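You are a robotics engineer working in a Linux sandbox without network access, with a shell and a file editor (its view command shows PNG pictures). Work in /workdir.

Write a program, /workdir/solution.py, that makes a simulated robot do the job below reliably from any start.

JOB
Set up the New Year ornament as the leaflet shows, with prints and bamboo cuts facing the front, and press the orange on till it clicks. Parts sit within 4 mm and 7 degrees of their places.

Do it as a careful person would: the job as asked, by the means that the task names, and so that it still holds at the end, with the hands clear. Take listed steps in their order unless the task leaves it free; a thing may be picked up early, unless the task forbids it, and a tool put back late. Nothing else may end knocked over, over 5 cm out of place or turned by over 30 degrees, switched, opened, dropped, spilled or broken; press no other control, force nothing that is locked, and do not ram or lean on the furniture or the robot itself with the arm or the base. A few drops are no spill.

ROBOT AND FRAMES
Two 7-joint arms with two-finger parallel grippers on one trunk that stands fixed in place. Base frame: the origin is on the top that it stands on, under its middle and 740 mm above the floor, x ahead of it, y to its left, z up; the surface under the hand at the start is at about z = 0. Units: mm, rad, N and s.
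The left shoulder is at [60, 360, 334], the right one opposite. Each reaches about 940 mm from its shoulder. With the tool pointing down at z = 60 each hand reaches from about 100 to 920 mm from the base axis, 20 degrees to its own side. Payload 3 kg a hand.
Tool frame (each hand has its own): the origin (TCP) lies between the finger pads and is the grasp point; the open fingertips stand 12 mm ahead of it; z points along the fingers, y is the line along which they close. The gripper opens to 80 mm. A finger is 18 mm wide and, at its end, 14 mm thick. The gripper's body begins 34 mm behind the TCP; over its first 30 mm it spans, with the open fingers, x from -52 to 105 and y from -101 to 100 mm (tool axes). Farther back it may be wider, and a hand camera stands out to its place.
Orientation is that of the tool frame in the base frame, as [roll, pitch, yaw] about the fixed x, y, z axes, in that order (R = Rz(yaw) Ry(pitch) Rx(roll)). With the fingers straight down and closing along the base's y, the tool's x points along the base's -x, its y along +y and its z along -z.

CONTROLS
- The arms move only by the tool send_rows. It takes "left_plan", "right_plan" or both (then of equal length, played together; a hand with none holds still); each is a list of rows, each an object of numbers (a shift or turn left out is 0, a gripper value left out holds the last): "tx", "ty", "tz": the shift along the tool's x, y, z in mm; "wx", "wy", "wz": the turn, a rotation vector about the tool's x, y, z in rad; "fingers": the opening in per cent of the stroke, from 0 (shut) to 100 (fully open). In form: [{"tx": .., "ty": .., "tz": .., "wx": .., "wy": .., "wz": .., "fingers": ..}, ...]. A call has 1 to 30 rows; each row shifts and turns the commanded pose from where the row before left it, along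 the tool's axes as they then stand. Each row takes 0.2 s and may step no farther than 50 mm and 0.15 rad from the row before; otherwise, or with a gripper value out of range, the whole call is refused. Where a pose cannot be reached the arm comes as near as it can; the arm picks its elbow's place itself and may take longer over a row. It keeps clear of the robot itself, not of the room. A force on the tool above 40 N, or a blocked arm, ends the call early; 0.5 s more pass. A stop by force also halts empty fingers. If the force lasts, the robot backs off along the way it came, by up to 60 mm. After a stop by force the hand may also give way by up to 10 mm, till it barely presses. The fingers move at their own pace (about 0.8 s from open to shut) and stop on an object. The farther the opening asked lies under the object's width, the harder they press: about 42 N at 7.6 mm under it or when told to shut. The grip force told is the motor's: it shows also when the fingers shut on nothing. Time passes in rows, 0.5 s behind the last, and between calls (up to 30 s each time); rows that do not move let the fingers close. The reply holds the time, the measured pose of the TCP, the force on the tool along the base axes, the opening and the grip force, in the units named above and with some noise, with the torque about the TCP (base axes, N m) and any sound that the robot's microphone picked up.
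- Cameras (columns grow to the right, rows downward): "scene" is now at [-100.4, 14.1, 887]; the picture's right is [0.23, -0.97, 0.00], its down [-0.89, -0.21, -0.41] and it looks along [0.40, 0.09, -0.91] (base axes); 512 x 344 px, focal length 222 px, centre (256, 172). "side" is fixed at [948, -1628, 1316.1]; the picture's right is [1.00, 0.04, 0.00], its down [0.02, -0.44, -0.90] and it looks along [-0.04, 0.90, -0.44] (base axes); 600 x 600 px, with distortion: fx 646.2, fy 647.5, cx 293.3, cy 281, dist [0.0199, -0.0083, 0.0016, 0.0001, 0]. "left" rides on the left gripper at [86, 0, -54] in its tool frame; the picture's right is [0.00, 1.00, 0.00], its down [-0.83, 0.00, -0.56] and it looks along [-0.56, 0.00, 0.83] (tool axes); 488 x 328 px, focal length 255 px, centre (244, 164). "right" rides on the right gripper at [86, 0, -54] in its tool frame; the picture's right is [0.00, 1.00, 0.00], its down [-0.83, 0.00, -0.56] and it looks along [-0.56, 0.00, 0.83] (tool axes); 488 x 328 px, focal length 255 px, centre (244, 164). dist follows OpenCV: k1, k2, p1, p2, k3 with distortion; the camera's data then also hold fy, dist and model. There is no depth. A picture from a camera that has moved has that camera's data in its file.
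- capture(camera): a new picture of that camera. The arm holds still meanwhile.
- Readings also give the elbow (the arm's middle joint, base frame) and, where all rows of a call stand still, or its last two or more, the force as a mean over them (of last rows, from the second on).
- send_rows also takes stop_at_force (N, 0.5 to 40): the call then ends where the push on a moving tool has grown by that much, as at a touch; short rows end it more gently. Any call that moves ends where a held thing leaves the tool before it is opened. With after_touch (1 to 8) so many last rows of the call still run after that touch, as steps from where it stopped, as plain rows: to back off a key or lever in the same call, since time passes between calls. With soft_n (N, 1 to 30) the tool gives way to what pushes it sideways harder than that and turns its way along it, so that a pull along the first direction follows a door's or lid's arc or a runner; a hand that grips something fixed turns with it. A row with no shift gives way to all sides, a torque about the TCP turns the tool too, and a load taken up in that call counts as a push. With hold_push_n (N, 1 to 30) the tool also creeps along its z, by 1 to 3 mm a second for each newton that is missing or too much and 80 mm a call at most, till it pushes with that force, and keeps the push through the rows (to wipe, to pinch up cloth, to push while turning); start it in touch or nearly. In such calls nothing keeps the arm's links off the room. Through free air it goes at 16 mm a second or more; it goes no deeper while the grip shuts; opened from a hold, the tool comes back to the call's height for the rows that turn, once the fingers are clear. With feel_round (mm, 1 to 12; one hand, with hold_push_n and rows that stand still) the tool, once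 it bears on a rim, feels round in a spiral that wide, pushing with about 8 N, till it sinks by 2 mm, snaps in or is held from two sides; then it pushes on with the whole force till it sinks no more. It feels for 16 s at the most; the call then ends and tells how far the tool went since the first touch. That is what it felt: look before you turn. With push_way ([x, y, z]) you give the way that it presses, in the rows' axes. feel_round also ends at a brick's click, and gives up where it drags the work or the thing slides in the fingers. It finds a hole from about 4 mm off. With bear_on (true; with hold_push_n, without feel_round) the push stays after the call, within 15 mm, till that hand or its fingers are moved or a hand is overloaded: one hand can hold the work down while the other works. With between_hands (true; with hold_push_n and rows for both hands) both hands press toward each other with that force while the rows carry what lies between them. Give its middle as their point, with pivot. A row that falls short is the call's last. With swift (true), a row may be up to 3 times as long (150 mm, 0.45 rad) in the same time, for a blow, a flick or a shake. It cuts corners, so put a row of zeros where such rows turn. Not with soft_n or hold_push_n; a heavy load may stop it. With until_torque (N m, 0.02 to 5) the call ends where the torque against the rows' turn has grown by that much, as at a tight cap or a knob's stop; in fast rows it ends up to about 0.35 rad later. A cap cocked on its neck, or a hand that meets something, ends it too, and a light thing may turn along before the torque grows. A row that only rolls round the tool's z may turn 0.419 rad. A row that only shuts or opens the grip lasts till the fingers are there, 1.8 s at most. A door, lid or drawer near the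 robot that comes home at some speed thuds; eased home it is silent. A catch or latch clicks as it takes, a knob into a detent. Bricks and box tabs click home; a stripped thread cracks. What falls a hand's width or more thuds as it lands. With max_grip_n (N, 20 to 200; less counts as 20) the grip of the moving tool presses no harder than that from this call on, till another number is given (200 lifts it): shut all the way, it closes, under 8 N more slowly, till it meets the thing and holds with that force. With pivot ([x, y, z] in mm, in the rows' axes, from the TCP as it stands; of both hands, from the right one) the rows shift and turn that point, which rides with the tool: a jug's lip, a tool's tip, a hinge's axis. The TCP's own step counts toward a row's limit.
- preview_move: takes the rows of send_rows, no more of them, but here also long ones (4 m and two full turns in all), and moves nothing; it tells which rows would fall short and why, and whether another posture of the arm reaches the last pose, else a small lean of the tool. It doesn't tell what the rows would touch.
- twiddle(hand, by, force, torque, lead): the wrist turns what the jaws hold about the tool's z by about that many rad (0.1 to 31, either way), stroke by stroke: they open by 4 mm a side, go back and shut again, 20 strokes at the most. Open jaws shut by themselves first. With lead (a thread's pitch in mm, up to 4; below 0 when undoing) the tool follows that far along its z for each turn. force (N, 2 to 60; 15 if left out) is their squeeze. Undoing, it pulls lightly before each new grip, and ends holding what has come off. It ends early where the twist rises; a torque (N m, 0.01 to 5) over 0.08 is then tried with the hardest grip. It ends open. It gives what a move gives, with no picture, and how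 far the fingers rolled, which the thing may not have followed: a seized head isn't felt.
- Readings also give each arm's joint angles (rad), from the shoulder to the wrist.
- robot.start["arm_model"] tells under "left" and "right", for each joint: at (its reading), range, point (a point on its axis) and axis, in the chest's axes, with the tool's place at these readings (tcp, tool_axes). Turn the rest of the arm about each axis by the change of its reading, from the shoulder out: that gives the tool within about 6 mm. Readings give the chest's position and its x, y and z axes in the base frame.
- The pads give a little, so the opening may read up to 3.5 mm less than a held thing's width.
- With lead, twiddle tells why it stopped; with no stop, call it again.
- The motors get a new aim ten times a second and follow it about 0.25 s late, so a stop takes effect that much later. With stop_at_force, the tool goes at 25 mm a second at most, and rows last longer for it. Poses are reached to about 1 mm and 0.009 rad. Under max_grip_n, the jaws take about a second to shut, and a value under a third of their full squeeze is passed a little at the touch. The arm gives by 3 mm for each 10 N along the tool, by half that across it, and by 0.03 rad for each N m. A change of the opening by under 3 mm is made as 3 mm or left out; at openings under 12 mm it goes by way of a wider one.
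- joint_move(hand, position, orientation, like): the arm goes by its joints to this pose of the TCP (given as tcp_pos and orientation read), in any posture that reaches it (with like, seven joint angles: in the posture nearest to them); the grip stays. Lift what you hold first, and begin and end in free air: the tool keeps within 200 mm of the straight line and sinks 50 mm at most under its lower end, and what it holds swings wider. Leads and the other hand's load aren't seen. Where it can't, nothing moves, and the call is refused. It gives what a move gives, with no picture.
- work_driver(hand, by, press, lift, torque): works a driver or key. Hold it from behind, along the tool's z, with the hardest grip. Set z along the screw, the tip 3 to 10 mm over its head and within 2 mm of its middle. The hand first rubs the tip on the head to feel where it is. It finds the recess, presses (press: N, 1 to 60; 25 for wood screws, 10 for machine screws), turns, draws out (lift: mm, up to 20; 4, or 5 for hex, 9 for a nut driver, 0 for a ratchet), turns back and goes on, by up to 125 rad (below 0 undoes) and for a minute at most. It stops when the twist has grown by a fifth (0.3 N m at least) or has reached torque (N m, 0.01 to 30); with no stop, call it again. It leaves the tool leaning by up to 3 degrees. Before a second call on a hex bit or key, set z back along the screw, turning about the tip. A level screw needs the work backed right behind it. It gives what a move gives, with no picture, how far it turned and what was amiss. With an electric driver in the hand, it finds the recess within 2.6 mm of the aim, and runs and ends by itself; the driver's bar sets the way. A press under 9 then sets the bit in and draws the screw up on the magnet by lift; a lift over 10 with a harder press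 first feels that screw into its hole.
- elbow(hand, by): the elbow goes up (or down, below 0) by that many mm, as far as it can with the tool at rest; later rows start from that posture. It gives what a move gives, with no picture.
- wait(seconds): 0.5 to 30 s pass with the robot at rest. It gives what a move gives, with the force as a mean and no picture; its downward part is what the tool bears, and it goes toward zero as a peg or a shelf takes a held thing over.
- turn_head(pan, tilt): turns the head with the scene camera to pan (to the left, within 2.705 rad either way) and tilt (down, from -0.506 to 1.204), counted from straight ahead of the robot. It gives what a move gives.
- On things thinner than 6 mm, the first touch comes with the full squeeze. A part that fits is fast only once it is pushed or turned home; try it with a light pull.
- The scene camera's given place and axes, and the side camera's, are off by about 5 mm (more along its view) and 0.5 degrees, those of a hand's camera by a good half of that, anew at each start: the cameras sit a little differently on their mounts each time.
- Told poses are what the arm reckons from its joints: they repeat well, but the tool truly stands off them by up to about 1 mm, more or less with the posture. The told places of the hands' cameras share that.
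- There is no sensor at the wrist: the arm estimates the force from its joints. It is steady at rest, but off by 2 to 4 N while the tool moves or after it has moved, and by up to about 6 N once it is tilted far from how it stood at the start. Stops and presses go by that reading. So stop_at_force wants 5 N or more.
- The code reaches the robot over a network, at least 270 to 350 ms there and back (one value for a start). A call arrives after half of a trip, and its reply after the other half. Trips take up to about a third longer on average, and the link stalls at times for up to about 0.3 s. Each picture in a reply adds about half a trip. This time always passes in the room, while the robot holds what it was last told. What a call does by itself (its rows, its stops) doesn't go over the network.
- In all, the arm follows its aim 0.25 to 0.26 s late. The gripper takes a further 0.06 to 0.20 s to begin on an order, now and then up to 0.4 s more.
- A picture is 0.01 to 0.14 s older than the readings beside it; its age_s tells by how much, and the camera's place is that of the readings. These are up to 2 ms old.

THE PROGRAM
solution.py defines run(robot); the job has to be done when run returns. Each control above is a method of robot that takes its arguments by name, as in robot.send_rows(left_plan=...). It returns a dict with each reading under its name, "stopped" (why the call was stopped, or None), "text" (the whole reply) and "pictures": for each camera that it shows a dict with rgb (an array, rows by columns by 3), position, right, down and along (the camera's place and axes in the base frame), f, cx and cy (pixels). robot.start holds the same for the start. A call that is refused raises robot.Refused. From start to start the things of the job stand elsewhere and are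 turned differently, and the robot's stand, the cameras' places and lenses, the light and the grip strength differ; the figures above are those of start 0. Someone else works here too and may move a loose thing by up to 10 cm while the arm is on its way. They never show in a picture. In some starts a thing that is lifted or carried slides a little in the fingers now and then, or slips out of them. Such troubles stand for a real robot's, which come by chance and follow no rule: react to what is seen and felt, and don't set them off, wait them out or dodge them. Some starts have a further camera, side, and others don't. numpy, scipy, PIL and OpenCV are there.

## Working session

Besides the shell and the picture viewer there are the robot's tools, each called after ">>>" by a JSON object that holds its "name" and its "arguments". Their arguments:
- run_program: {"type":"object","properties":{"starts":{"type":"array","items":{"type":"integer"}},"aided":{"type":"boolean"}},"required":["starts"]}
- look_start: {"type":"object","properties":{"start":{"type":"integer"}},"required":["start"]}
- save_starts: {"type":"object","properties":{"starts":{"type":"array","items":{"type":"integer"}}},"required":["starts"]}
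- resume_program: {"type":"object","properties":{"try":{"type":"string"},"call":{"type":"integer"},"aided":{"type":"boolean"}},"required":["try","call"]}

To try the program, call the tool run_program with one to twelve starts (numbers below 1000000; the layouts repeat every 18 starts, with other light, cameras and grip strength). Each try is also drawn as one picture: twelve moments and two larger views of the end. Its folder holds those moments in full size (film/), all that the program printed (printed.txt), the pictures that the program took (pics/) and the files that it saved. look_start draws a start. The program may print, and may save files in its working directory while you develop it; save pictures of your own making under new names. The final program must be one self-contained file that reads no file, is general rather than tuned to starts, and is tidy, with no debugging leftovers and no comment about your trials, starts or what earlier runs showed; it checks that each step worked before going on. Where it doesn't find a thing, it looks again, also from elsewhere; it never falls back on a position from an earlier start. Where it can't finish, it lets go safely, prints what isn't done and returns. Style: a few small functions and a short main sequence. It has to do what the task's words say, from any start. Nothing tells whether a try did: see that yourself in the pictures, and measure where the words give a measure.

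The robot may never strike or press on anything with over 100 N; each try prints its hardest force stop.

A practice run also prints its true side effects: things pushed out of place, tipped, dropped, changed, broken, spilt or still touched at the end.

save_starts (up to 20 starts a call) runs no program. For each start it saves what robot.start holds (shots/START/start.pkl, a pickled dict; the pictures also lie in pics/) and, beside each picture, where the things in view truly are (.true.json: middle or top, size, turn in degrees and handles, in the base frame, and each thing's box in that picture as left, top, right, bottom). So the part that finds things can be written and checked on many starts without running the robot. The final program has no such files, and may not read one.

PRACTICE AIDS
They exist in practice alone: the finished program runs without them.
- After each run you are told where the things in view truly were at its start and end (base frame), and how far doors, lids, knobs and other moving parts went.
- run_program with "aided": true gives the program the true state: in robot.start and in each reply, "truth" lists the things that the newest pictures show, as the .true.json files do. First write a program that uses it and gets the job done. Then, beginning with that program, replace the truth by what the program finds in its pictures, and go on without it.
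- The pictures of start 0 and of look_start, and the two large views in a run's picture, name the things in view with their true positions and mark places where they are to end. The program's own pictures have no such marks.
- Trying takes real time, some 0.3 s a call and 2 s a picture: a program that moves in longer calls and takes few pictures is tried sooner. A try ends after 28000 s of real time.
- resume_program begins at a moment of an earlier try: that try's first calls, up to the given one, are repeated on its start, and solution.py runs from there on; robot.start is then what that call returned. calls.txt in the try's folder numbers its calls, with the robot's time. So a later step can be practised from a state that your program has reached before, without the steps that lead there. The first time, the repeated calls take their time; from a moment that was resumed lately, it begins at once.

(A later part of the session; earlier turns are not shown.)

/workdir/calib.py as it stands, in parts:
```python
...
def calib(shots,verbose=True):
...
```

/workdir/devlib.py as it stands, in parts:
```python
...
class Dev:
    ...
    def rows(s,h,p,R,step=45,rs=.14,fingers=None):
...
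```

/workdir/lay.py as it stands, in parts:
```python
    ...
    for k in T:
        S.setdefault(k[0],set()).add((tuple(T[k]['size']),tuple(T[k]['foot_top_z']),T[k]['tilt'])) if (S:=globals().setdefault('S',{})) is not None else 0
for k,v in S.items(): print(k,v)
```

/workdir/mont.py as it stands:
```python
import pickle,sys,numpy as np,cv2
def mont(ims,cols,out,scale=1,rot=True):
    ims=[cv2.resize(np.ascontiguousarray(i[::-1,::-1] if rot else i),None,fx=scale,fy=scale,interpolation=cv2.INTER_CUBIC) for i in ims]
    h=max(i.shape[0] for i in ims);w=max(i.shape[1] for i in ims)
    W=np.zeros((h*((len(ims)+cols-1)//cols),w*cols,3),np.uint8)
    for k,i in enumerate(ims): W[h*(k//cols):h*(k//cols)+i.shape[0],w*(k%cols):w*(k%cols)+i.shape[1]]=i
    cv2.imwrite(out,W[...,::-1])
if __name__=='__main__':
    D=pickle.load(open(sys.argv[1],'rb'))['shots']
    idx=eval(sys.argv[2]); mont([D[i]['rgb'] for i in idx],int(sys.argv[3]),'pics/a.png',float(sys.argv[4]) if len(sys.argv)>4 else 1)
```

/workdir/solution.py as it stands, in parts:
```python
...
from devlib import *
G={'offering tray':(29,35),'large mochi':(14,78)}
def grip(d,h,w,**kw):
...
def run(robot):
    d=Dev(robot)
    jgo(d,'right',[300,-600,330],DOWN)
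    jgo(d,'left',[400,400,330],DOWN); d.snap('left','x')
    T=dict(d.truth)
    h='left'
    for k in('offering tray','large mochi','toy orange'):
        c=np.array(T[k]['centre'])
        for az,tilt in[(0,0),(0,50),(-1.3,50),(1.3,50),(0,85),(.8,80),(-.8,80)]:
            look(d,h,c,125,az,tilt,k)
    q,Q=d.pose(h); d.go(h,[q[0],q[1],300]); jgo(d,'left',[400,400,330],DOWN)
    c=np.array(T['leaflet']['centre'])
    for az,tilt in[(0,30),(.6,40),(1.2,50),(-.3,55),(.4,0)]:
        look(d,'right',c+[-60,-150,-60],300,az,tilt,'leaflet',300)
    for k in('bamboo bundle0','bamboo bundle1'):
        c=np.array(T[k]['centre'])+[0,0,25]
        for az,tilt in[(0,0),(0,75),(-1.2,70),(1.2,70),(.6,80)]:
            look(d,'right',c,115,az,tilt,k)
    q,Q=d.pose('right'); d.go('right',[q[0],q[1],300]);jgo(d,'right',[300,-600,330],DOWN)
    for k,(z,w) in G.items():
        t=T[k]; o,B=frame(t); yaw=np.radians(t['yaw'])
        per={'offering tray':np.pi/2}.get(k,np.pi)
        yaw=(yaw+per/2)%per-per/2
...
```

```bash
cd /workdir; python -c "
import pickle,cv2,numpy as np,os,json,glob
from mont import mont
ims=[]
for s in sorted(map(int,os.listdir('shots'))):
    st=pickle.load(open(f'shots/{s}/start.pkl','rb'))
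    o=[]
    for c in('left','right'):
        im=st['pictures'][c]['rgb']
        o.append(f'{np.median(im.reshape(-1,3),0).astype(int)} {(im.max(2)>250).mean():.2f}')
        if s>=18: ims.append(cv2.resize(im,None,fx=.45,fy=.45,interpolation=cv2.INTER_AREA))
    b=[t for t in json.load(open(f'shots/{s}/pics/000_scene.true.json'))['things'] if t['name']=='lacquer board']
    print(s,*o,st['left_tcp_pos'],b[0]['centre'] if b else '',b[0]['yaw'] if b else '',len(st['pictures']))
mont(ims,8,'pics/a.png',1)
"
```

```text
0 [165 153 122] 0.00 [177 164 131] 0.00 [626.7, 247.5, 341.8] [237.0, 103.0, 16.0] 134.0 4
1 [173 153 116] 0.00 [188 159 129] 0.00 [499.2, 290.9, 248.9] [345.0, 164.0, 16.0] -99.0 4
2 [167 152 121] 0.00 [181 156 112] 0.00 [586.2, -23.7, 280.0] [421.0, -51.0, 16.0] -84.0 4
3 [165 149 124] 0.00 [181 176 145] 0.00 [614.9, 105.2, 305.7] [419.0, 36.0, 16.0] 2.0 4
4 [145 141 118] 0.00 [149 144 113] 0.00 [628.0, 49.4, 246.9] [353.0, 9.0, 16.0] -87.0 4
5 [197 184 137] 0.01 [198 175 136] 0.00 [556.7, 127.4, 272.9] [324.0, -8.0, 16.0] -176.0 4
6 [192 161 121] 0.00 [142 138 123] 0.00 [502.1, 247.3, 243.0] [377.0, 174.0, 16.0] -86.0 4
7 [178 153 119] 0.00 [179 156 128] 0.00 [460.8, 267.1, 336.3] [166.0, 121.0, 16.0] -84.0 4
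8 [191 169 131] 0.00 [167 165 144] 0.00 [576.5, 211.4, 298.0] [306.0, 51.0, 16.0] -175.0 4
9 [193 168 129] 0.00 [178 179 153] 0.00 [539.0, 235.0, 271.2] [372.0, 83.0, 16.0] -95.0 4
10 [174 157 127] 0.00 [160 159 136] 0.00 [588.3, 230.2, 341.6] [358.0, 68.0, 16.0] -19.0 4
11 [173 157 120] 0.00 [195 174 135] 0.00 [470.1, 287.1, 290.0] [240.0, 138.0, 16.0] -171.0 4
12 [159 148 120] 0.00 [155 146 114] 0.00 [556.0, 66.0, 331.5] [254.0, -71.0, 16.0] -6.0 4
13 [163 141 102] 0.00 [164 154 118] 0.00 [541.0, 221.0, 267.5] [349.0, 154.0, 16.0] -88.0 4
14 [254 254 246] 0.81 [169 164 134] 0.00 [581.2, -81.4, 260.1] [357.0, -121.0, 16.0] 8.0 4
15 [213 178 134] 0.02 [199 179 143] 0.00 [585.4, 248.3, 332.6] [320.0, 130.0, 16.0] -90.0 4
16 [191 165 129] 0.00 [164 146 119] 0.00 [442.4, 342.9, 341.4] [414.0, 126.0, 16.0] 173.0 4
17 [148 144 116] 0.00 [172 161 128] 0.00 [589.5, 153.3, 291.7] [353.0, 12.0, 16.0] -94.0 4
18 [187 172 137] 0.00 [167 153 125] 0.00 [612.4, 196.2, 246.4] [237.0, 103.0, 16.0] 134.0 4
19 [182 161 122] 0.00 [176 162 141] 0.00 [621.1, 314.9, 241.2] [345.0, 164.0, 16.0] -99.0 4
20 [188 168 126] 0.00 [164 162 133] 0.00 [592.6, -23.4, 291.1] [421.0, -51.0, 16.0] -84.0 4
21 [179 158 126] 0.00 [180 165 138] 0.00 [581.7, 189.7, 256.4] [419.0, 36.0, 16.0] 2.0 4
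22 [165 150 122] 0.00 [200 178 137] 0.00 [536.8, 86.2, 302.4] [353.0, 9.0, 16.0] -87.0 4
23 [195 177 136] 0.01 [198 180 145] 0.02 [556.5, 58.6, 285.1] [324.0, -8.0, 16.0] -176.0 4
24 [171 151 111] 0.00 [199 176 138] 0.00 [592.5, 298.3, 322.6] [377.0, 174.0, 16.0] -86.0 4
25 [205 172 121] 0.01 [176 150 110] 0.00 [577.1, 256.7, 341.9] [166.0, 121.0, 16.0] -85.0 4
26 [180 152 116] 0.00 [164 164 140] 0.00 [565.2, 128.5, 309.2] [306.0, 51.0, 16.0] -175.0 4
27 [168 159 131] 0.00 [176 167 140] 0.00 [648.1, 232.0, 249.8] [372.0, 83.0, 16.0] -95.0 4
28 [170 153 116] 0.00 [194 175 140] 0.00 [630.3, 165.8, 252.3] [358.0, 68.0, 16.0] -19.0 4
29 [207 184 136] 0.00 [187 165 135] 0.00 [520.0, 313.3, 289.5] [240.0, 138.0, 16.0] -171.0 4
30 [180 165 147] 0.00 [150 139 119] 0.00 [564.0, 74.5, 325.6] [254.0, -71.0, 16.0] -6.0 4
31 [185 174 140] 0.00 [173 166 140] 0.00 [592.3, 334.7, 253.9] [349.0, 154.0, 16.0] -88.0 4
32 [171 158 122] 0.00 [154 146 125] 0.00 [629.3, -48.9, 276.8] [357.0, -121.0, 16.0] 8.0 4
33 [197 167 122] 0.00 [206 172 136] 0.00 [476.8, 257.9, 332.7] [320.0, 130.0, 16.0] -90.0 4
34 [214 180 129] 0.01 [193 164 126] 0.00 [478.0, 270.9, 286.5] [414.0, 126.0, 16.0] 173.0 4
35 [105  94  75] 0.00 [170 162 135] 0.00 [639.1, 198.8, 320.4] [353.0, 12.0, 16.0] -94.0 4
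36 [158 141 115] 0.00 [181 165 134] 0.00 [640.6, 202.7, 240.0] [237.0, 103.0, 16.0] 134.0 4
37 [158 133 102] 0.00 [144 136 109] 0.00 [592.8, 368.7, 338.0] [345.0, 164.0, 16.0] -99.0 4
38 [180 165 128] 0.00 [150 152 122] 0.00 [593.3, 4.7, 326.9] [421.0, -51.0, 16.0] -84.0 4
39 [202 177 141] 0.01 [145 148 129] 0.00 [638.9, 223.5, 297.2] [419.0, 36.0, 16.0] 2.0 4
40 [198 179 145] 0.00 [195 182 147] 0.00 [607.0, 70.3, 309.1] [353.0, 9.0, 16.0] -87.0 4
41 [196 185 152] 0.01 [180 182 153] 0.00 [580.9, 81.7, 313.2] [324.0, -8.0, 16.0] -176.0 4
42 [176 159 124] 0.00 [213 180 146] 0.01 [539.5, 301.9, 256.7] [377.0, 174.0, 16.0] -86.0 4
43 [211 175 121] 0.01 [161 145 113] 0.00 [549.4, 301.6, 306.2] [166.0, 121.0, 16.0] -84.0 4
44 [184 163 127] 0.00 [172 158 132] 0.00 [519.4, 96.4, 313.9] [306.0, 51.0, 16.0] -175.0 4
45 [205 182 140] 0.01 [170 159 129] 0.00 [656.3, 215.0, 312.9] [372.0, 83.0, 16.0] -95.0 4
46 [213 179 130] 0.00 [188 164 126] 0.00 [518.6, 164.6, 326.2] [358.0, 69.0, 16.0] -19.0 4
47 [176 153 117] 0.00 [182 161 129] 0.00 [603.2, 298.5, 306.1] [240.0, 138.0, 16.0] -171.0 4
48 [203 184 143] 0.01 [160 159 132] 0.00 [484.8, -22.1, 264.4] [254.0, -71.0, 16.0] -6.0 4
49 [190 170 138] 0.00 [196 170 145] 0.00 [474.8, 236.0, 289.5] [349.0, 155.0, 16.0] -88.0 4
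50 [176 147 106] 0.00 [187 173 135] 0.00 [477.0, -91.9, 239.5] [357.0, -121.0, 16.0] 8.0 3
51 [170 169 139] 0.00 [186 188 160] 0.00 [500.6, 250.8, 263.8] [320.0, 130.0, 16.0] -90.0 4
52 [170 147 108] 0.00 [192 169 128] 0.00 [545.1, 392.6, 330.7] [414.0, 126.0, 16.0] 173.0 4
53 [238 203 151] 0.37 [176 159 122] 0.00 [554.4, 77.0, 346.0] [353.0, 12.0, 16.0] -94.0 4
54 [242 219 170] 0.39 [185 166 130] 0.00 [622.1, 216.7, 269.6] [237.0, 103.0, 16.0] 134.0 4
55 [183 164 128] 0.00 [155 141 122] 0.00 [542.4, 360.0, 240.3] [345.0, 164.0, 16.0] -99.0 4
56 [158 151 126] 0.00 [141 143 125] 0.00 [485.1, -14.4, 256.1] [421.0, -51.0, 16.0] -84.0 4
68 [199 177 138] 0.00 [176 160 126] 0.00 [573.5, -0.0, 295.1] [357.0, -122.0, 16.0] 8.0 4
```

View /workdir/pics/a.png

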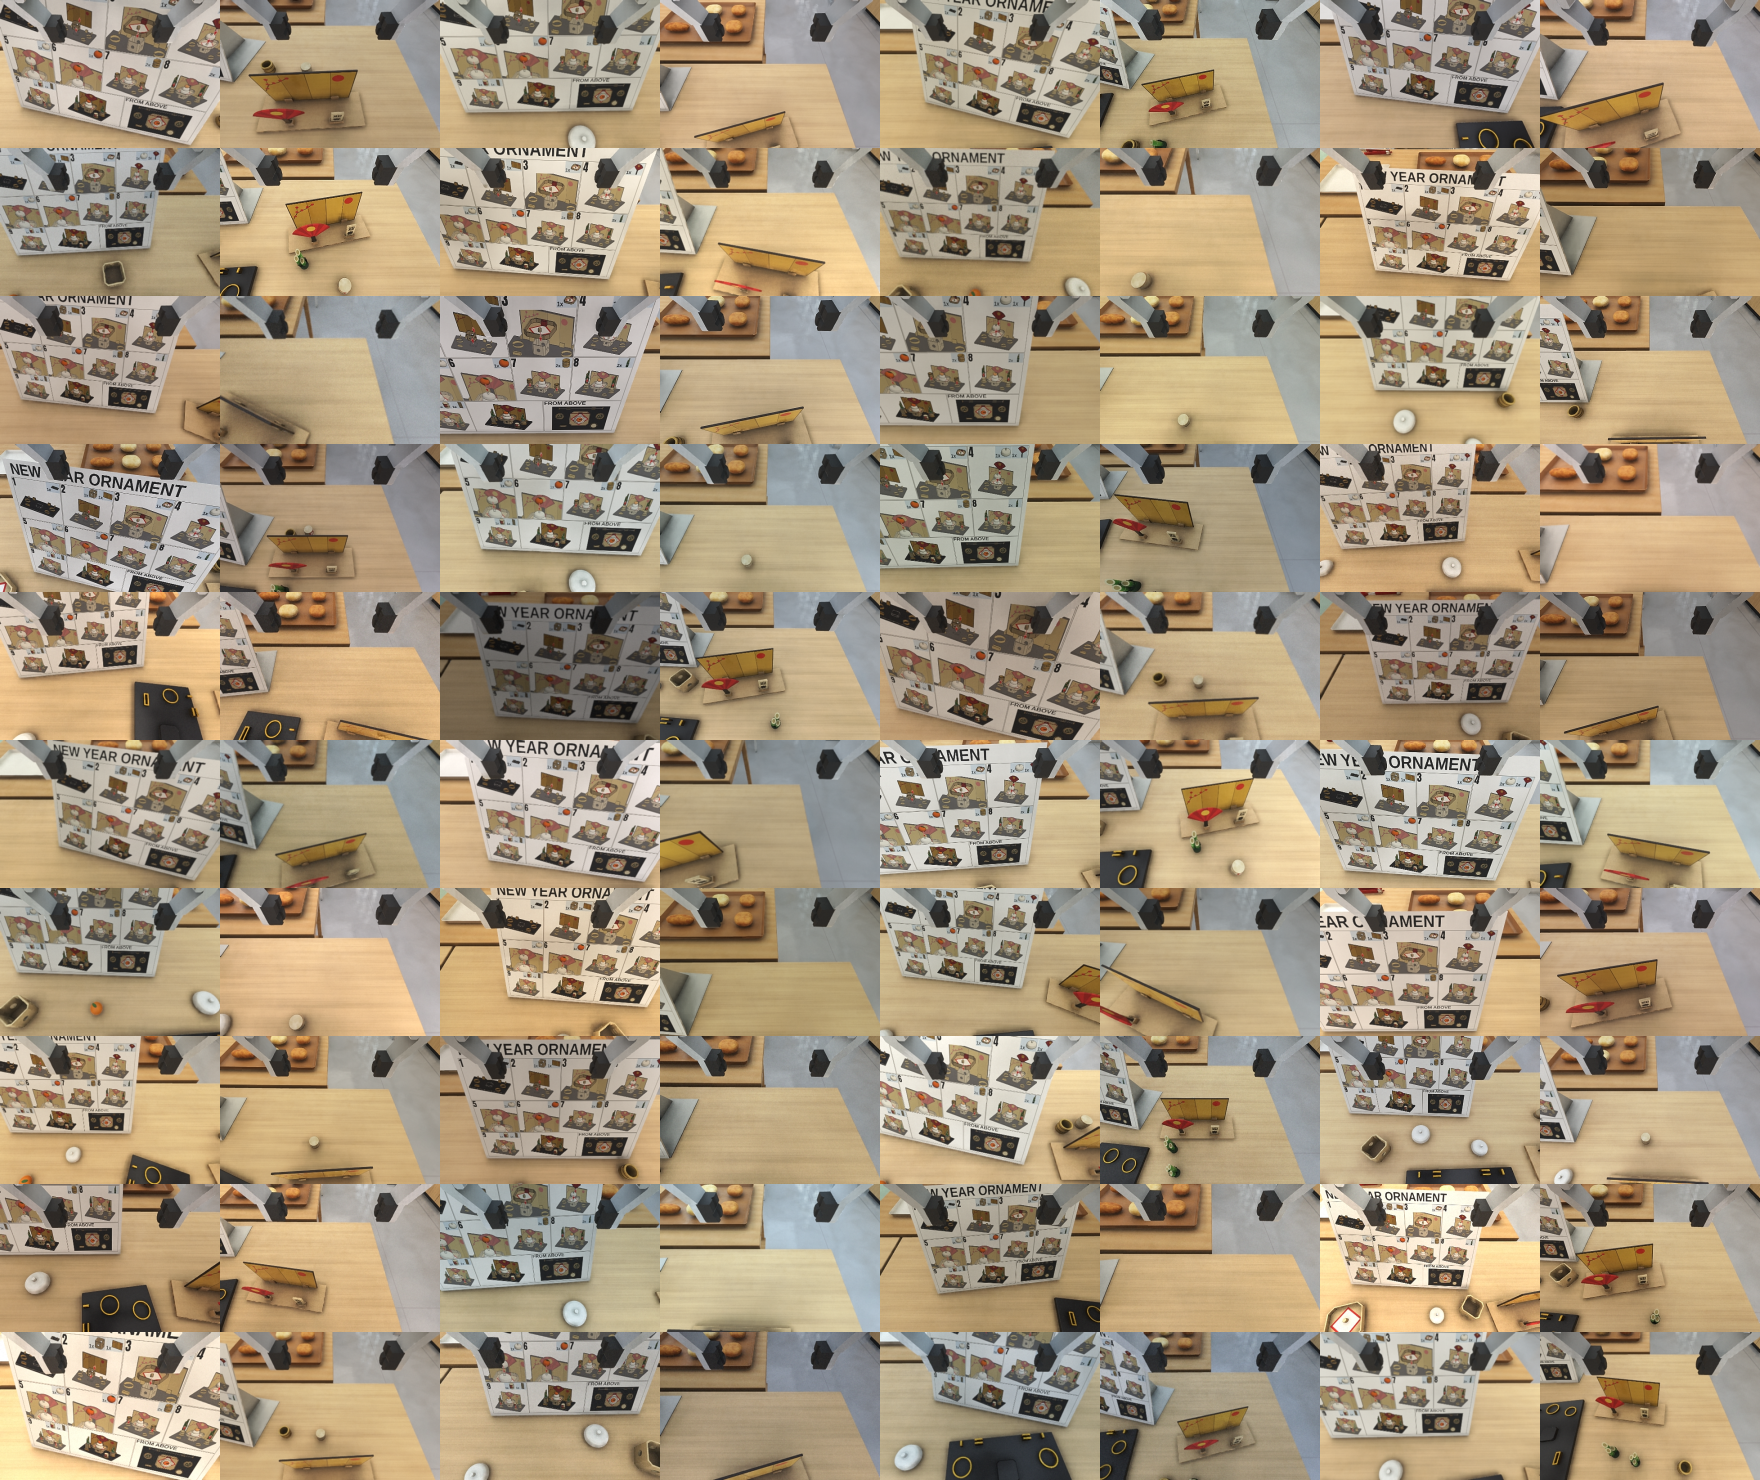

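```bash
mkdir -p /workdir/src; cd /workdir
cat > src/a_base.py <<'E'
import itertools

import cv2
import numpy as np
from scipy import ndimage
from scipy.spatial import cKDTree
from scipy.spatial.transform import Rotation

DEG = np.pi / 180
UP = np.array([0.0, 0.0, 1.0])


class Trouble(Exception):
    """A step did not work out."""


# ---------------------------------------------------------------- poses (4 x 4, mm)

def pose(shift=(0, 0, 0), turn=(0, 0, 0)):
    T = np.eye(4)
    T[:3, :3] = Rotation.from_rotvec(turn).as_matrix()
    T[:3, 3] = shift
    return T


def flat(x=0, y=0, z=0, yaw=0):
    return pose((x, y, z), (0, 0, yaw))


def inv(T):
    return np.linalg.inv(T)


def apply(T, points):
    return points @ T[:3, :3].T + T[:3, 3]


def twist(T):
    """Shift and rotation vector of a pose."""
    return np.r_[T[:3, 3], Rotation.from_matrix(T[:3, :3]).as_rotvec()]


def yaw_of(T):
    return np.arctan2(T[1, 0] - T[0, 1], T[0, 0] + T[1, 1])


def norm(v):
    return np.linalg.norm(v, axis=-1)


def unit(v):
    return v / np.maximum(norm(v), 1e-9)[..., None]


E
cat > src/b_shape.py <<'E'
# ---------------------------------------------------------------- shapes

def circle(r, n=32):
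    a = np.arange(n) * 2 * np.pi / n
    return r * np.c_[np.cos(a), np.sin(a)]


def rect(a, b):
    return np.array([[a, -b], [a, b], [-a, b], [-a, -b]], float)


def octagon(half, cut):
    corner = np.array([[half, half - cut], [half - cut, half]])
    return np.vstack([corner @ flat(yaw=k * np.pi / 2)[:2, :2].T for k in range(4)])


def loft(*rows, at=np.eye(4)):
    """A skin over (outline, height, colour up to the next outline), running out, up and in."""
    grid = np.array([np.c_[line, np.broadcast_to(z, len(line))] for line, z, _ in rows])
    return apply(at, grid), np.array([colour for _, _, colour in rows[:-1]], float)


def lathe(*rows, at=np.eye(4), n=32):
    return loft(*[(circle(r, n), z, colour) for r, z, colour in rows], at=at)


def slab(line, low, high, side, top=None, at=np.eye(4)):
    top, hub = top or side, line * 0 + line.mean(0)
    return loft((hub, low, side), (line, low, side), (line, high, top), (hub, high, top), at=at)


def tube(outer, inner, low, high, side, top, inside, at=np.eye(4)):
    return loft((outer, low, side), (outer, high, top), (inner, high, inside), (inner, low, inside), at=at)


class Shape:
    """Triangles with their colours, and the edges that may show in a picture."""

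    def __init__(self, *skins):
        faces, colours, ends, sides, marked = [], [], [], [], []
        for grid, colour in skins:
            ahead = np.roll(grid, -1, 1)
            normal = unit(np.cross(ahead[1:] - grid[:-1], grid[1:] - ahead[:-1]))
            for corners in ((grid[:-1], ahead[:-1], ahead[1:]), (grid[:-1], ahead[1:], grid[1:])):
                faces.append(np.stack(corners, 2).reshape(-1, 3, 3))
                colours.append(np.repeat(colour, grid.shape[1], 0))
            change = np.r_[True, (colour[1:] != colour[:-1]).any(1), True]
            padded = np.concatenate([normal[:1], normal, normal[-1:]])
            ends += [np.stack([grid, ahead], 2), np.stack([grid[:-1], grid[1:]], 2)]
            sides += [np.stack([padded[:-1], padded[1:]], 2), np.stack([np.roll(normal, 1, 1), normal], 2)]
            marked += [np.repeat(change, grid.shape[1]), np.zeros(normal[..., 0].size, bool)]
        faces, colours = np.concatenate(faces), np.concatenate(colours)
        normal = np.cross(faces[:, 1] - faces[:, 0], faces[:, 2] - faces[:, 0])
        real = norm(normal) > 1e-6
        self.faces, self.colours, self.normals = faces[real], colours[real], unit(normal[real])
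        self.ends, self.sides = (np.concatenate([a.reshape(-1, 2, 3) for a in part]) for part in (ends, sides))
        self.marked = np.concatenate(marked) | (np.prod(self.sides, 1).sum(1) < 0.75)
        corners = self.faces.reshape(-1, 3)
        self.middle = (corners.min(0) + corners.max(0)) / 2
        self.radius = norm(corners - self.middle).max()
        self.height = corners[:, 2].max()


E
cat > dims.py <<'E'
exec(open('/workdir/src/a_base.py').read()); exec(open('/workdir/src/b_shape.py').read())
TABLE=(190,165,125); BLACK=(55,55,57); GOLD=(215,165,60); DGOLD=(70,50,15); WOOD=(185,160,112); SIDE=(165,138,92); DARK=(75,60,38)
WHITE=(205,203,200); RED=(170,40,40); STRAW=(160,130,65); ROPE=(45,35,22); CREAM=(185,180,155); BROWN=(130,85,40); GREEN=(55,115,45); PINE=(30,65,32); CUT=(210,205,160); PITH=(160,150,95); ORANGE=(215,110,30)
UPRIGHT=pose(turn=(np.pi/2,0,0))
P={}
P['board']=dict(w=138,d=82,t=12,rx=100,ry=20,ro=21,ri=18.5,rz=20.5,bx=80,by=-48,bo=19,bi=17,bz=20.5,px=-82,py=-52,pa=17,pb=6,pia=14,pib=3.5,pz=24,cx=60,cw=10,cy=70,co=6,ci=3,cz=32,sx=102.5,so=106,sw=6,sz=32,h=22.5,hc=5,hz=20)
def board(p):
    s=[slab(rect(p['w'],p['d']),0,p['t'],(40,38,36),BLACK),slab(octagon(p['h'],p['hc']),p['t'],p['hz'],(30,30,30),BLACK),
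       tube(circle(p['bo']),circle(p['bi']),p['t'],p['bz'],DGOLD,GOLD,DGOLD,flat(p['bx'],p['by'])),
       tube(rect(p['pa'],p['pb']),rect(p['pia'],p['pib']),p['t'],p['pz'],DGOLD,GOLD,DGOLD,flat(p['px'],p['py']))]
    for k in(-1,1):
        s.append(tube(circle(p['ro']),circle(p['ri']),p['t'],p['rz'],DGOLD,GOLD,DGOLD,flat(k*p['rx'],p['ry'])))
        s.append(slab(rect((p['so']-p['sx'])/2,p['sw']),p['t'],p['sz'],DGOLD,GOLD,flat(k*(p['so']+p['sx'])/2,p['cy'])))
        for j in(-1,1): s.append(slab(rect(p['cw'],(p['co']-p['ci'])/2),p['t'],p['cz'],DGOLD,GOLD,flat(k*p['cx'],p['cy']+j*(p['co']+p['ci'])/2)))
    return Shape(*s)
P['foot']=dict(o=27,oc=7,i=24,ic=5.5,h=44)
def foot(p): return Shape(tube(octagon(p['o'],p['oc']),octagon(p['i'],p['ic']),0,p['h'],SIDE,WOOD,DARK))
P['tray']=dict(o=50,oc=14,i=47,ic=12.5,b=6,f=9,h=23,ro=42,ri=35.5,pr=5,pz=20,sy=38,sa=9.5,sb=5.5,sia=7,sib=3,sz=29)
def tray(p):
    o,i=octagon(p['o'],p['oc']),octagon(p['i'],p['ic']); F=(140,120,80)
    return Shape(loft((o*0,p['b'],SIDE),(o,p['b'],SIDE),(o,p['h'],WOOD),(i,p['h'],DARK),(i,p['f'],F),(i*0,p['f'],F)),
      lathe((p['ro'],p['f']+.3,RED),(p['ri'],p['f']+.3,WHITE),(0,p['f']+.3,WHITE),n=4),
      slab(circle(p['pr'],16),p['f'],p['pz'],SIDE,WOOD),
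      tube(rect(p['sa'],p['sb']),rect(p['sia'],p['sib']),p['f'],p['sz'],(110,25,25),RED,(40,10,10),flat(0,p['sy'])))
def bun(r,h,p,col):
    zs=np.array([0,.1,.25,.45,.65,.8,.92,1])*h
    return [(p[f'r{k}'],z,col) for k,z in enumerate(zs)]
P['small']=dict(r0=17,r1=20.5,r2=22.5,r3=23,r4=21.5,r5=18.5,r6=13,r7=5,h=22,pr=3.5,pz=29)
P['large']=dict(r0=22,r1=26,r2=28.5,r3=29,r4=27,r5=23,r6=16,r7=6.5,h=26,pr=5,pz=34)
def small(p): return Shape(lathe((0,0,WHITE),*bun(0,p['h'],p,WHITE),(p['pr'],p['h'],WHITE),(p['pr'],p['pz'],WHITE),(0,p['pz'],WHITE),n=48))
large=small
P['orange']=dict(r0=7,r1=11,r2=14,r3=15.5,r4=15,r5=13,r6=9,r7=3,h=24)
def orange(p): return Shape(lathe((0,0,ORANGE),*bun(0,p['h'],p,ORANGE),(0,p['h'],ORANGE),n=48))
P['tub']=dict(o=17,i=13.5,h=34,a=11,b=14,c=24,d=27,e=17.4)
def tub(p): return Shape(lathe((0,0,STRAW),(p['o'],0,STRAW),(p['e'],p['a'],ROPE),(p['e'],p['b'],STRAW),(p['e'],p['c'],ROPE),(p['e'],p['d'],STRAW),(p['o'],p['h'],(175,145,75)),(p['i'],p['h'],(70,55,30)),(p['i']-1,4,ROPE),(0,4,ROPE)))
P['barrel']=dict(r0=15,a=9,b=10.5,r1=15.8,r2=16.1,c=33,d=34.5,r3=15.6,r4=15,h=36,la=40,l0=11.5,l1=31,lr=16.3)
def barrel(p):
    C=(160,150,120); a=np.linspace(-1,1,9)*p['la']*DEG; arc=np.c_[np.sin(a),-np.cos(a)]; line=np.r_[arc*p['lr'],arc[::-1]*15]
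    return Shape(lathe((0,0,C),(p['r0'],0,C),(p['r1'],p['a'],BROWN),(p['r1'],p['b'],C),(p['r2'],21,C),(p['r3'],p['c'],BROWN),(p['r3'],p['d'],C),(p['r4'],p['h'],CREAM),(0,p['h'],CREAM)),loft((line,p['l0'],RED),(line,p['l1'],RED)))
P['bamboo']=dict(r=11.5,h=30,nr=13,nh=41,pr=5.3,x0=0,y0=5.8,z0=93,x1=-5.2,y1=-3,z1=76,x2=5.2,y2=-3,z2=60,sl=1.3,pi=3.4)
def bamboo(p):
    s=[lathe((0,0,PINE),(p['r'],0,PINE),(p['r'],p['h'],PINE),(0,p['h'],PINE))]
    for k in range(3):
        c=circle(p['pr'],16); ci=circle(p['pi'],16); z=p[f'z{k}']
        s.append(loft((c,p['h'],GREEN),(c,z+c[:,1]*p['sl'],CUT),(ci,z+ci[:,1]*p['sl'],PITH),(c*0,z,PITH),at=flat(p[f'x{k}'],p[f'y{k}'])))
    return Shape(*s)
P['fan']=dict(R=62,a=50,z=44,sw=6,sh=51,t=2,sun=11,sz=87)
def fan(p):
    a=np.linspace(1,-1,13)*p['a']*DEG; line=np.r_[[[0,p['z']]],np.c_[np.sin(a),np.cos(a)]*p['R']+[0,p['z']]]
    return Shape(slab(line,-p['t'],p['t'],RED,at=UPRIGHT),slab(rect(p['sw'],2.1),0,p['sh'],(40,30,25)),slab(circle(p['sun'],16)+[0,p['sz']],0,2.2,GOLD,at=UPRIGHT))
P['screen']=dict(w=100,h=125,f=2,sx=66,sz=103,sr=13)
def screen(p):
    return Shape(slab(rect(p['w'],2),0,p['h'],(40,30,28)),slab(rect(p['w']-p['f'],p['h']/2-p['f'])+[0,p['h']/2],0,2.1,(170,125,40),at=UPRIGHT),slab(circle(p['sr'],16)+[p['sx'],p['sz']],0,2.2,(190,60,45),at=UPRIGHT))
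P['plaque']=dict(w=13,h=66,t=2.5)
def plaque(p): return Shape(slab(rect(p['w'],p['t']),0,p['h'],(185,165,115)))
P['holder']=dict(w=130,d=45,t=8,cx=50,cw=10,co=6,ci=3,cz=28,fa=9.5,fb=5.5,fz=22,pa=16.5,pb=6,pz=20)
def holder(p):
    H=(185,150,105);S=(140,108,70)
    s=[slab(rect(p['w'],p['d']),0,p['t'],S,H),tube(rect(p['fa'],p['fb']),rect(7,3),p['t'],p['fz'],S,H,DARK,flat(-50,-30)),tube(rect(p['pa'],p['pb']),rect(14,3.5),p['t'],p['pz'],S,H,DARK,flat(60,-30))]
    for k in(-1,1):
        for j in(-1,1): s.append(slab(rect(p['cw'],(p['co']-p['ci'])/2),p['t'],p['cz'],S,H,flat(k*p['cx'],30+j*(p['co']+p['ci'])/2)))
    return Shape(*s)
P['pad']=dict(x=8.8,t=10,z0=-6,z1=12,y=0)
def pad(p): return Shape(*[slab(rect(p['x'],p['t']/2),p['z0'],p['z1'],(45,45,45),at=flat(0,k*(40+p['y']+p['t']/2))) for k in(-1,1)])
E
cat > measure.py <<'E'
import pickle,sys
from dims import *
from mont import mont
F=255.2; C0=np.array([243.5,163.5])
def px(X): return X[...,:2]/X[...,2:]*F+C0
def cast(tris,X):
    w=np.linalg.inv(tris.transpose(0,2,1))@X.T
    s=np.where((w>=0).all(1),w.sum(1),0); i=s.argmax(0); return i,s.max(0)
def samples(shape,T,step=2.5):
    E=apply(T,shape.ends); facing=np.einsum('esk,ek->es',shape.sides@T[:3,:3].T,E.mean(1))<0
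    k=np.flatnonzero((facing.any(1)&shape.marked|(facing[:,0]!=facing[:,1]))&(E[...,2].min(1)>20))
    L=norm(px(E[k,0])-px(E[k,1])); cum=np.r_[0,np.cumsum(L)]; s=np.arange(step/2,cum[-1],step); j=np.searchsorted(cum,s)-1
    return k[j],(s-cum[j])/L[j]
def pts(shape,e,t): return shape.ends[e,0]*(1-t[:,None])+shape.ends[e,1]*t[:,None]
def visible(shape,T,others,mask=True):
    e,t=samples(shape,T); X=apply(T,pts(shape,e,t)); uv=px(X)
    d=unit(px(apply(T,shape.ends[e,1]))-px(apply(T,shape.ends[e,0]))); n=np.c_[d[:,1],-d[:,0]]
    tris=[];col=[]
    for s,S in [(shape,T)]+others:
        f=apply(S,s.faces); k=np.einsum('tk,tk->t',s.normals@S[:3,:3].T,f[:,0])<-1e-3; tris.append(f[k]); col.append(s.colours[k])
    tris=np.concatenate(tris); col=np.concatenate(col)
    ok=(cast(tris,X)[1]<1+.6/norm(X))&(uv>5).all(1)&(uv<[482,322]).all(1)
    if mask: ok&=~((uv[:,1]>225)&(abs(uv[:,0]-244)>82))
    cs=[]
    for sg in(-1,1):
        i,s=cast(tris,np.c_[(uv+sg*.7*n-C0)/F,np.ones(len(uv))]); cs.append(np.where(s[:,None]>0,col[i],TABLE))
    dc=cs[1]-cs[0]
    return e[ok],t[ok],uv[ok],n[ok],dc[ok]
def search(im,uv,n,dc,rng):
    s=np.arange(-rng-1,rng+1.01,.5); q=uv[:,None]+n[:,None]*s[None,:,None]; tg=np.c_[-n[:,1],n[:,0]][:,None]
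    pr=sum(cv2.remap(im,(q+k*tg).astype(np.float32),None,cv2.INTER_CUBIC) for k in(-1,0,1))/3
    g=pr[:,2:]-pr[:,:-2]; s=s[1:-1]
    r=np.where(norm(dc)[:,None]>45,np.einsum('nsk,nk->ns',g,unit(dc)),norm(g))
    pk=(r[:,1:-1]>=r[:,:-2])&(r[:,1:-1]>r[:,2:]); sc=np.where(pk,r[:,1:-1],0)*np.exp(-.5*(s[1:-1]/rng)**2)
    i=sc.argmax(1)+1; a=np.arange(len(i)); A,B,C=r[a,i-1],r[a,i],r[a,i+1]
    off=s[i]+.5*np.clip(.5*(A-C)/np.minimum(A-2*B+C,-1e-6),-.5,.5)
    return off,np.clip(sc.max(1)/25,0,1)*(sc.max(1)>5)
NAMES={'board':'lacquer board','foot':'offering stand foot','tray':'offering tray','small':'small mochi','large':'large mochi','orange':'toy orange','tub':'straw tub0','barrel':'sake barrel','bamboo':'bamboo bundle0','fan':'red fan','screen':'gold screen','plaque':'greeting plaque','holder':'ornament holder'}
def tpose(t): return flat(t['centre'][0],t['centre'][1],t['foot_top_z'][0],t['yaw']*DEG)
def camT(d): T=np.eye(4);T[:3,:3]=d['R'];T[:3,3]=d['P']; return T
def measure(name,data,fixed=(),show=0,iters=(3,3,2,2,1.5,1.5,1.5),camsig=(.5,.1),crop=70,scale=3):
    """data: list of (D, truth key, shot indices)"""
    f=globals()[name]; p=dict(P[name]); keys=[k for k in p if k not in fixed]
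    views=[]
    for g,(D,key,idx) in enumerate(data):
        for i in idx:
            d=D['shots'][i]; oth=[(globals()[n](P[n]),inv(camT(d))@tpose(t)) for kk,t in D['truth'].items() for n in NAMES if NAMES[n].rstrip('0')==t['name'] and kk!=key and norm(np.subtract(t['centre'],D['truth'][key]['centre']))<200]
            views.append(dict(g=g,cam=camT(d),im=cv2.GaussianBlur(d['rgb'].astype(np.float32),(0,0),.5),oth=oth,rgb=d['rgb']))
    T0=[tpose(D['truth'][key]) for D,key,_ in data]
    nk=len(keys); ng=len(data); x=np.zeros(nk+3*ng+6*len(views))
    sig=np.r_[[2.]*nk,[.7,.7,1*DEG]*ng,([camsig[0]]*3+[camsig[1]*DEG]*3)*len(views)]
    def state(x):
        q={**p,**{k:p[k]+x[i] for i,k in enumerate(keys)}}; return q,f(q)
    def TV(x,j):
        v=views[j]; a=x[nk+3*v['g']:][:3]; c=x[nk+3*ng+6*j:][:6]; return inv(v['cam']@pose(c[:3],c[3:]))@T0[v['g']]@flat(a[0],a[1],0,a[2])
    for rng in iters:
        q,sh=state(x); M=[]
        for j,v in enumerate(views):
            e,t,uv,n,dc=visible(sh,TV(x,j),v['oth'])
            off,w=search(v['im'],uv,n,dc,rng) if len(e) else (np.zeros(0),)*2
            M.append((e,t,uv+n*off[:,None],n,w))
        def res(x,sh): return np.concatenate([((px(apply(TV(x,j),pts(sh,e,t)))-uv)*n).sum(1) for j,(e,t,uv,n,w) in enumerate(M)])
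        r=res(x,sh); J=np.zeros((len(r),len(x)))
        for i in range(len(x)):
            y=x.copy(); y[i]+=1e-4; J[:,i]=(res(y,state(y)[1] if i<nk else sh)-r)/1e-4
        w0=np.concatenate([m[4] for m in M]); dx=np.zeros(len(x))
        for _ in range(5):
            w=w0/(1+((r+J@dx)/(rng/4))**2); H=J.T@(J*w[:,None])+np.diag(1/sig**2); dx=-np.linalg.solve(H,J.T@(w*r)+x/sig**2)
        x+=dx
    q,sh=state(x); sd=np.sqrt(np.diag(np.linalg.inv(H)))
    print(name,'mad',np.median(abs(r[w0>.3])).round(2),' '.join(f'{k}={q[k]:.2f}({sd[i]:.1f})' for i,k in enumerate(keys)),x[nk:nk+3*ng].round(2))
    P[name]=q; out=[]
    for j,v in enumerate(views[:show]):
        T=TV(x,j); e,t,uv,n,dc=visible(sh,T,v['oth']); c=px(apply(T,sh.middle))
        A=np.array([[-scale,0,scale*(c[0]+crop)],[0,-scale,scale*(c[1]+crop)]]); im=cv2.warpAffine(v['rgb'],A,(2*crop*scale,)*2,flags=cv2.INTER_CUBIC)
        for u in uv@A[:,:2].T+A[:,2]: cv2.circle(im,tuple(np.round(u*16).astype(int)),12,(0,255,255),-1,cv2.LINE_AA,4)
        out.append(im)
    return out
L=lambda r:pickle.load(open(f'/workdir/runs/{r}/ex1.pkl','rb'))
D5,D6,D7,D8=L('005_start12'),L('006_start4'),L('007_start9'),L('008_start14')
E
cat > m1.py <<'E'
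from measure import *
o=measure('board',[(D6,'lacquer board',[2,3,4,6,7,8,5,9,10,11,12,13,14,15,16]),(D5,'lacquer board',[0,1,2,3])],show=6,crop=160,scale=2)
mont(o,3,'pics/a.png',1,False)
o=measure('foot',[(D5,'offering stand foot',[5,7,9,6,8]),(D6,'offering stand foot',[2,3,4])],show=2,crop=80)
o+=measure('tray',[(D5,'offering tray',[11,12,13,10])],show=3,crop=120,scale=2)
o+=measure('small',[(D5,'small mochi',[23,19,20,21,22,7,8,9]),(D6,'small mochi',[20,21])],show=1,crop=60,scale=4)
o+=measure('large',[(D5,'large mochi',[14,4,9,13,23]),(D8,'large mochi',[10,11,12])],show=1,crop=80)
o+=measure('orange',[(D5,'toy orange',[56,57,58,59,6,8,9,23])],show=1,crop=48,scale=5)
o+=measure('tub',[(D6,'straw tub0',[21,20,22,23,24,25])],show=2,crop=60,scale=4)
o+=measure('barrel',[(D6,'sake barrel',[18,19,17,38,46])],show=2,crop=60,scale=4)
mont(o,4,'pics/b.png',1,False)
E
time python m1.py
```

```text
board mad 0.15 w=137.29(0.1) d=81.53(0.1) t=13.21(0.1) rx=99.91(0.1) ry=18.04(0.0) ro=21.06(0.0) ri=18.91(0.0) rz=22.02(0.1) bx=79.90(0.1) by=-49.95(0.1) bo=19.06(0.0) bi=16.91(0.0) bz=22.08(0.1) px=-79.95(0.1) py=-51.87(0.1) pa=16.51(0.0) pb=6.04(0.0) pia=14.40(0.1) pib=3.92(0.0) pz=26.33(0.1) cx=59.95(0.1) cw=10.01(0.0) cy=70.02(0.1) co=6.48(0.0) ci=2.47(0.0) cz=30.50(0.1) sx=100.96(0.1) so=105.92(0.1) sw=6.40(0.0) sz=28.92(0.2) h=22.68(0.0) hc=5.13(0.1) hz=19.93(0.1) [-0.12 -0.58 -0.    0.46  0.9   0.  ]
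foot mad 0.16 o=26.73(0.0) oc=7.59(0.0) i=24.11(0.0) ic=5.98(0.1) h=44.07(0.1) [ 0.93  0.27  0.01  1.21 -0.3   0.  ]
tray mad 0.21 o=48.85(0.2) oc=13.54(0.1) i=45.72(0.1) ic=11.04(0.1) b=3.08(0.5) f=12.73(0.4) h=23.95(0.4) ro=43.93(0.1) ri=37.03(0.1) pr=4.51(0.1) pz=19.19(0.4) sy=37.46(0.1) sa=9.32(0.1) sb=5.80(0.1) sia=7.16(0.1) sib=3.00(0.1) sz=30.36(0.4) [-0.08 -0.09  0.01]
small mad 0.13 r0=17.10(0.5) r1=20.15(0.2) r2=22.18(0.1) r3=22.40(0.1) r4=21.54(0.1) r5=20.16(0.1) r6=17.23(0.2) r7=5.00(2.0) h=21.71(0.2) pr=3.35(0.1) pz=29.02(0.2) [-1.03  0.91  0.    1.06  0.43 -0.  ]
large mad 0.15 r0=21.67(1.9) r1=23.82(0.9) r2=28.61(0.6) r3=27.93(0.1) r4=26.92(0.7) r5=24.29(0.7) r6=16.51(1.6) r7=6.50(2.0) h=28.46(0.8) pr=4.17(0.1) pz=34.21(0.8) [-0.34  0.96 -0.    0.23 -0.5   0.  ]
orange mad 0.16 r0=7.28(0.8) r1=10.94(0.4) r2=13.34(0.2) r3=14.92(0.1) r4=14.14(0.2) r5=11.70(0.3) r6=8.20(1.1) r7=4.24(1.4) h=24.73(0.6) [-0.02 -0.17  0.  ]
tub mad 0.11 o=17.04(0.0) i=13.79(0.0) h=33.14(0.1) a=11.74(0.1) b=12.97(0.1) c=24.79(0.1) d=26.05(0.1) e=17.55(0.0) [ 0.31  0.35 -0.  ]
barrel mad 0.15 r0=14.33(0.2) a=9.87(0.3) b=11.76(0.3) r1=15.33(0.1) r2=16.18(0.2) c=32.70(0.2) d=34.74(0.2) r3=15.07(0.1) r4=14.99(0.1) h=35.94(0.2) la=36.61(0.8) l0=11.07(0.4) l1=32.42(0.3) lr=16.23(0.1) [ 0.05  0.05 -0.02]
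real	0m24.854s
user	0m26.632s
sys	0m3.917s
```

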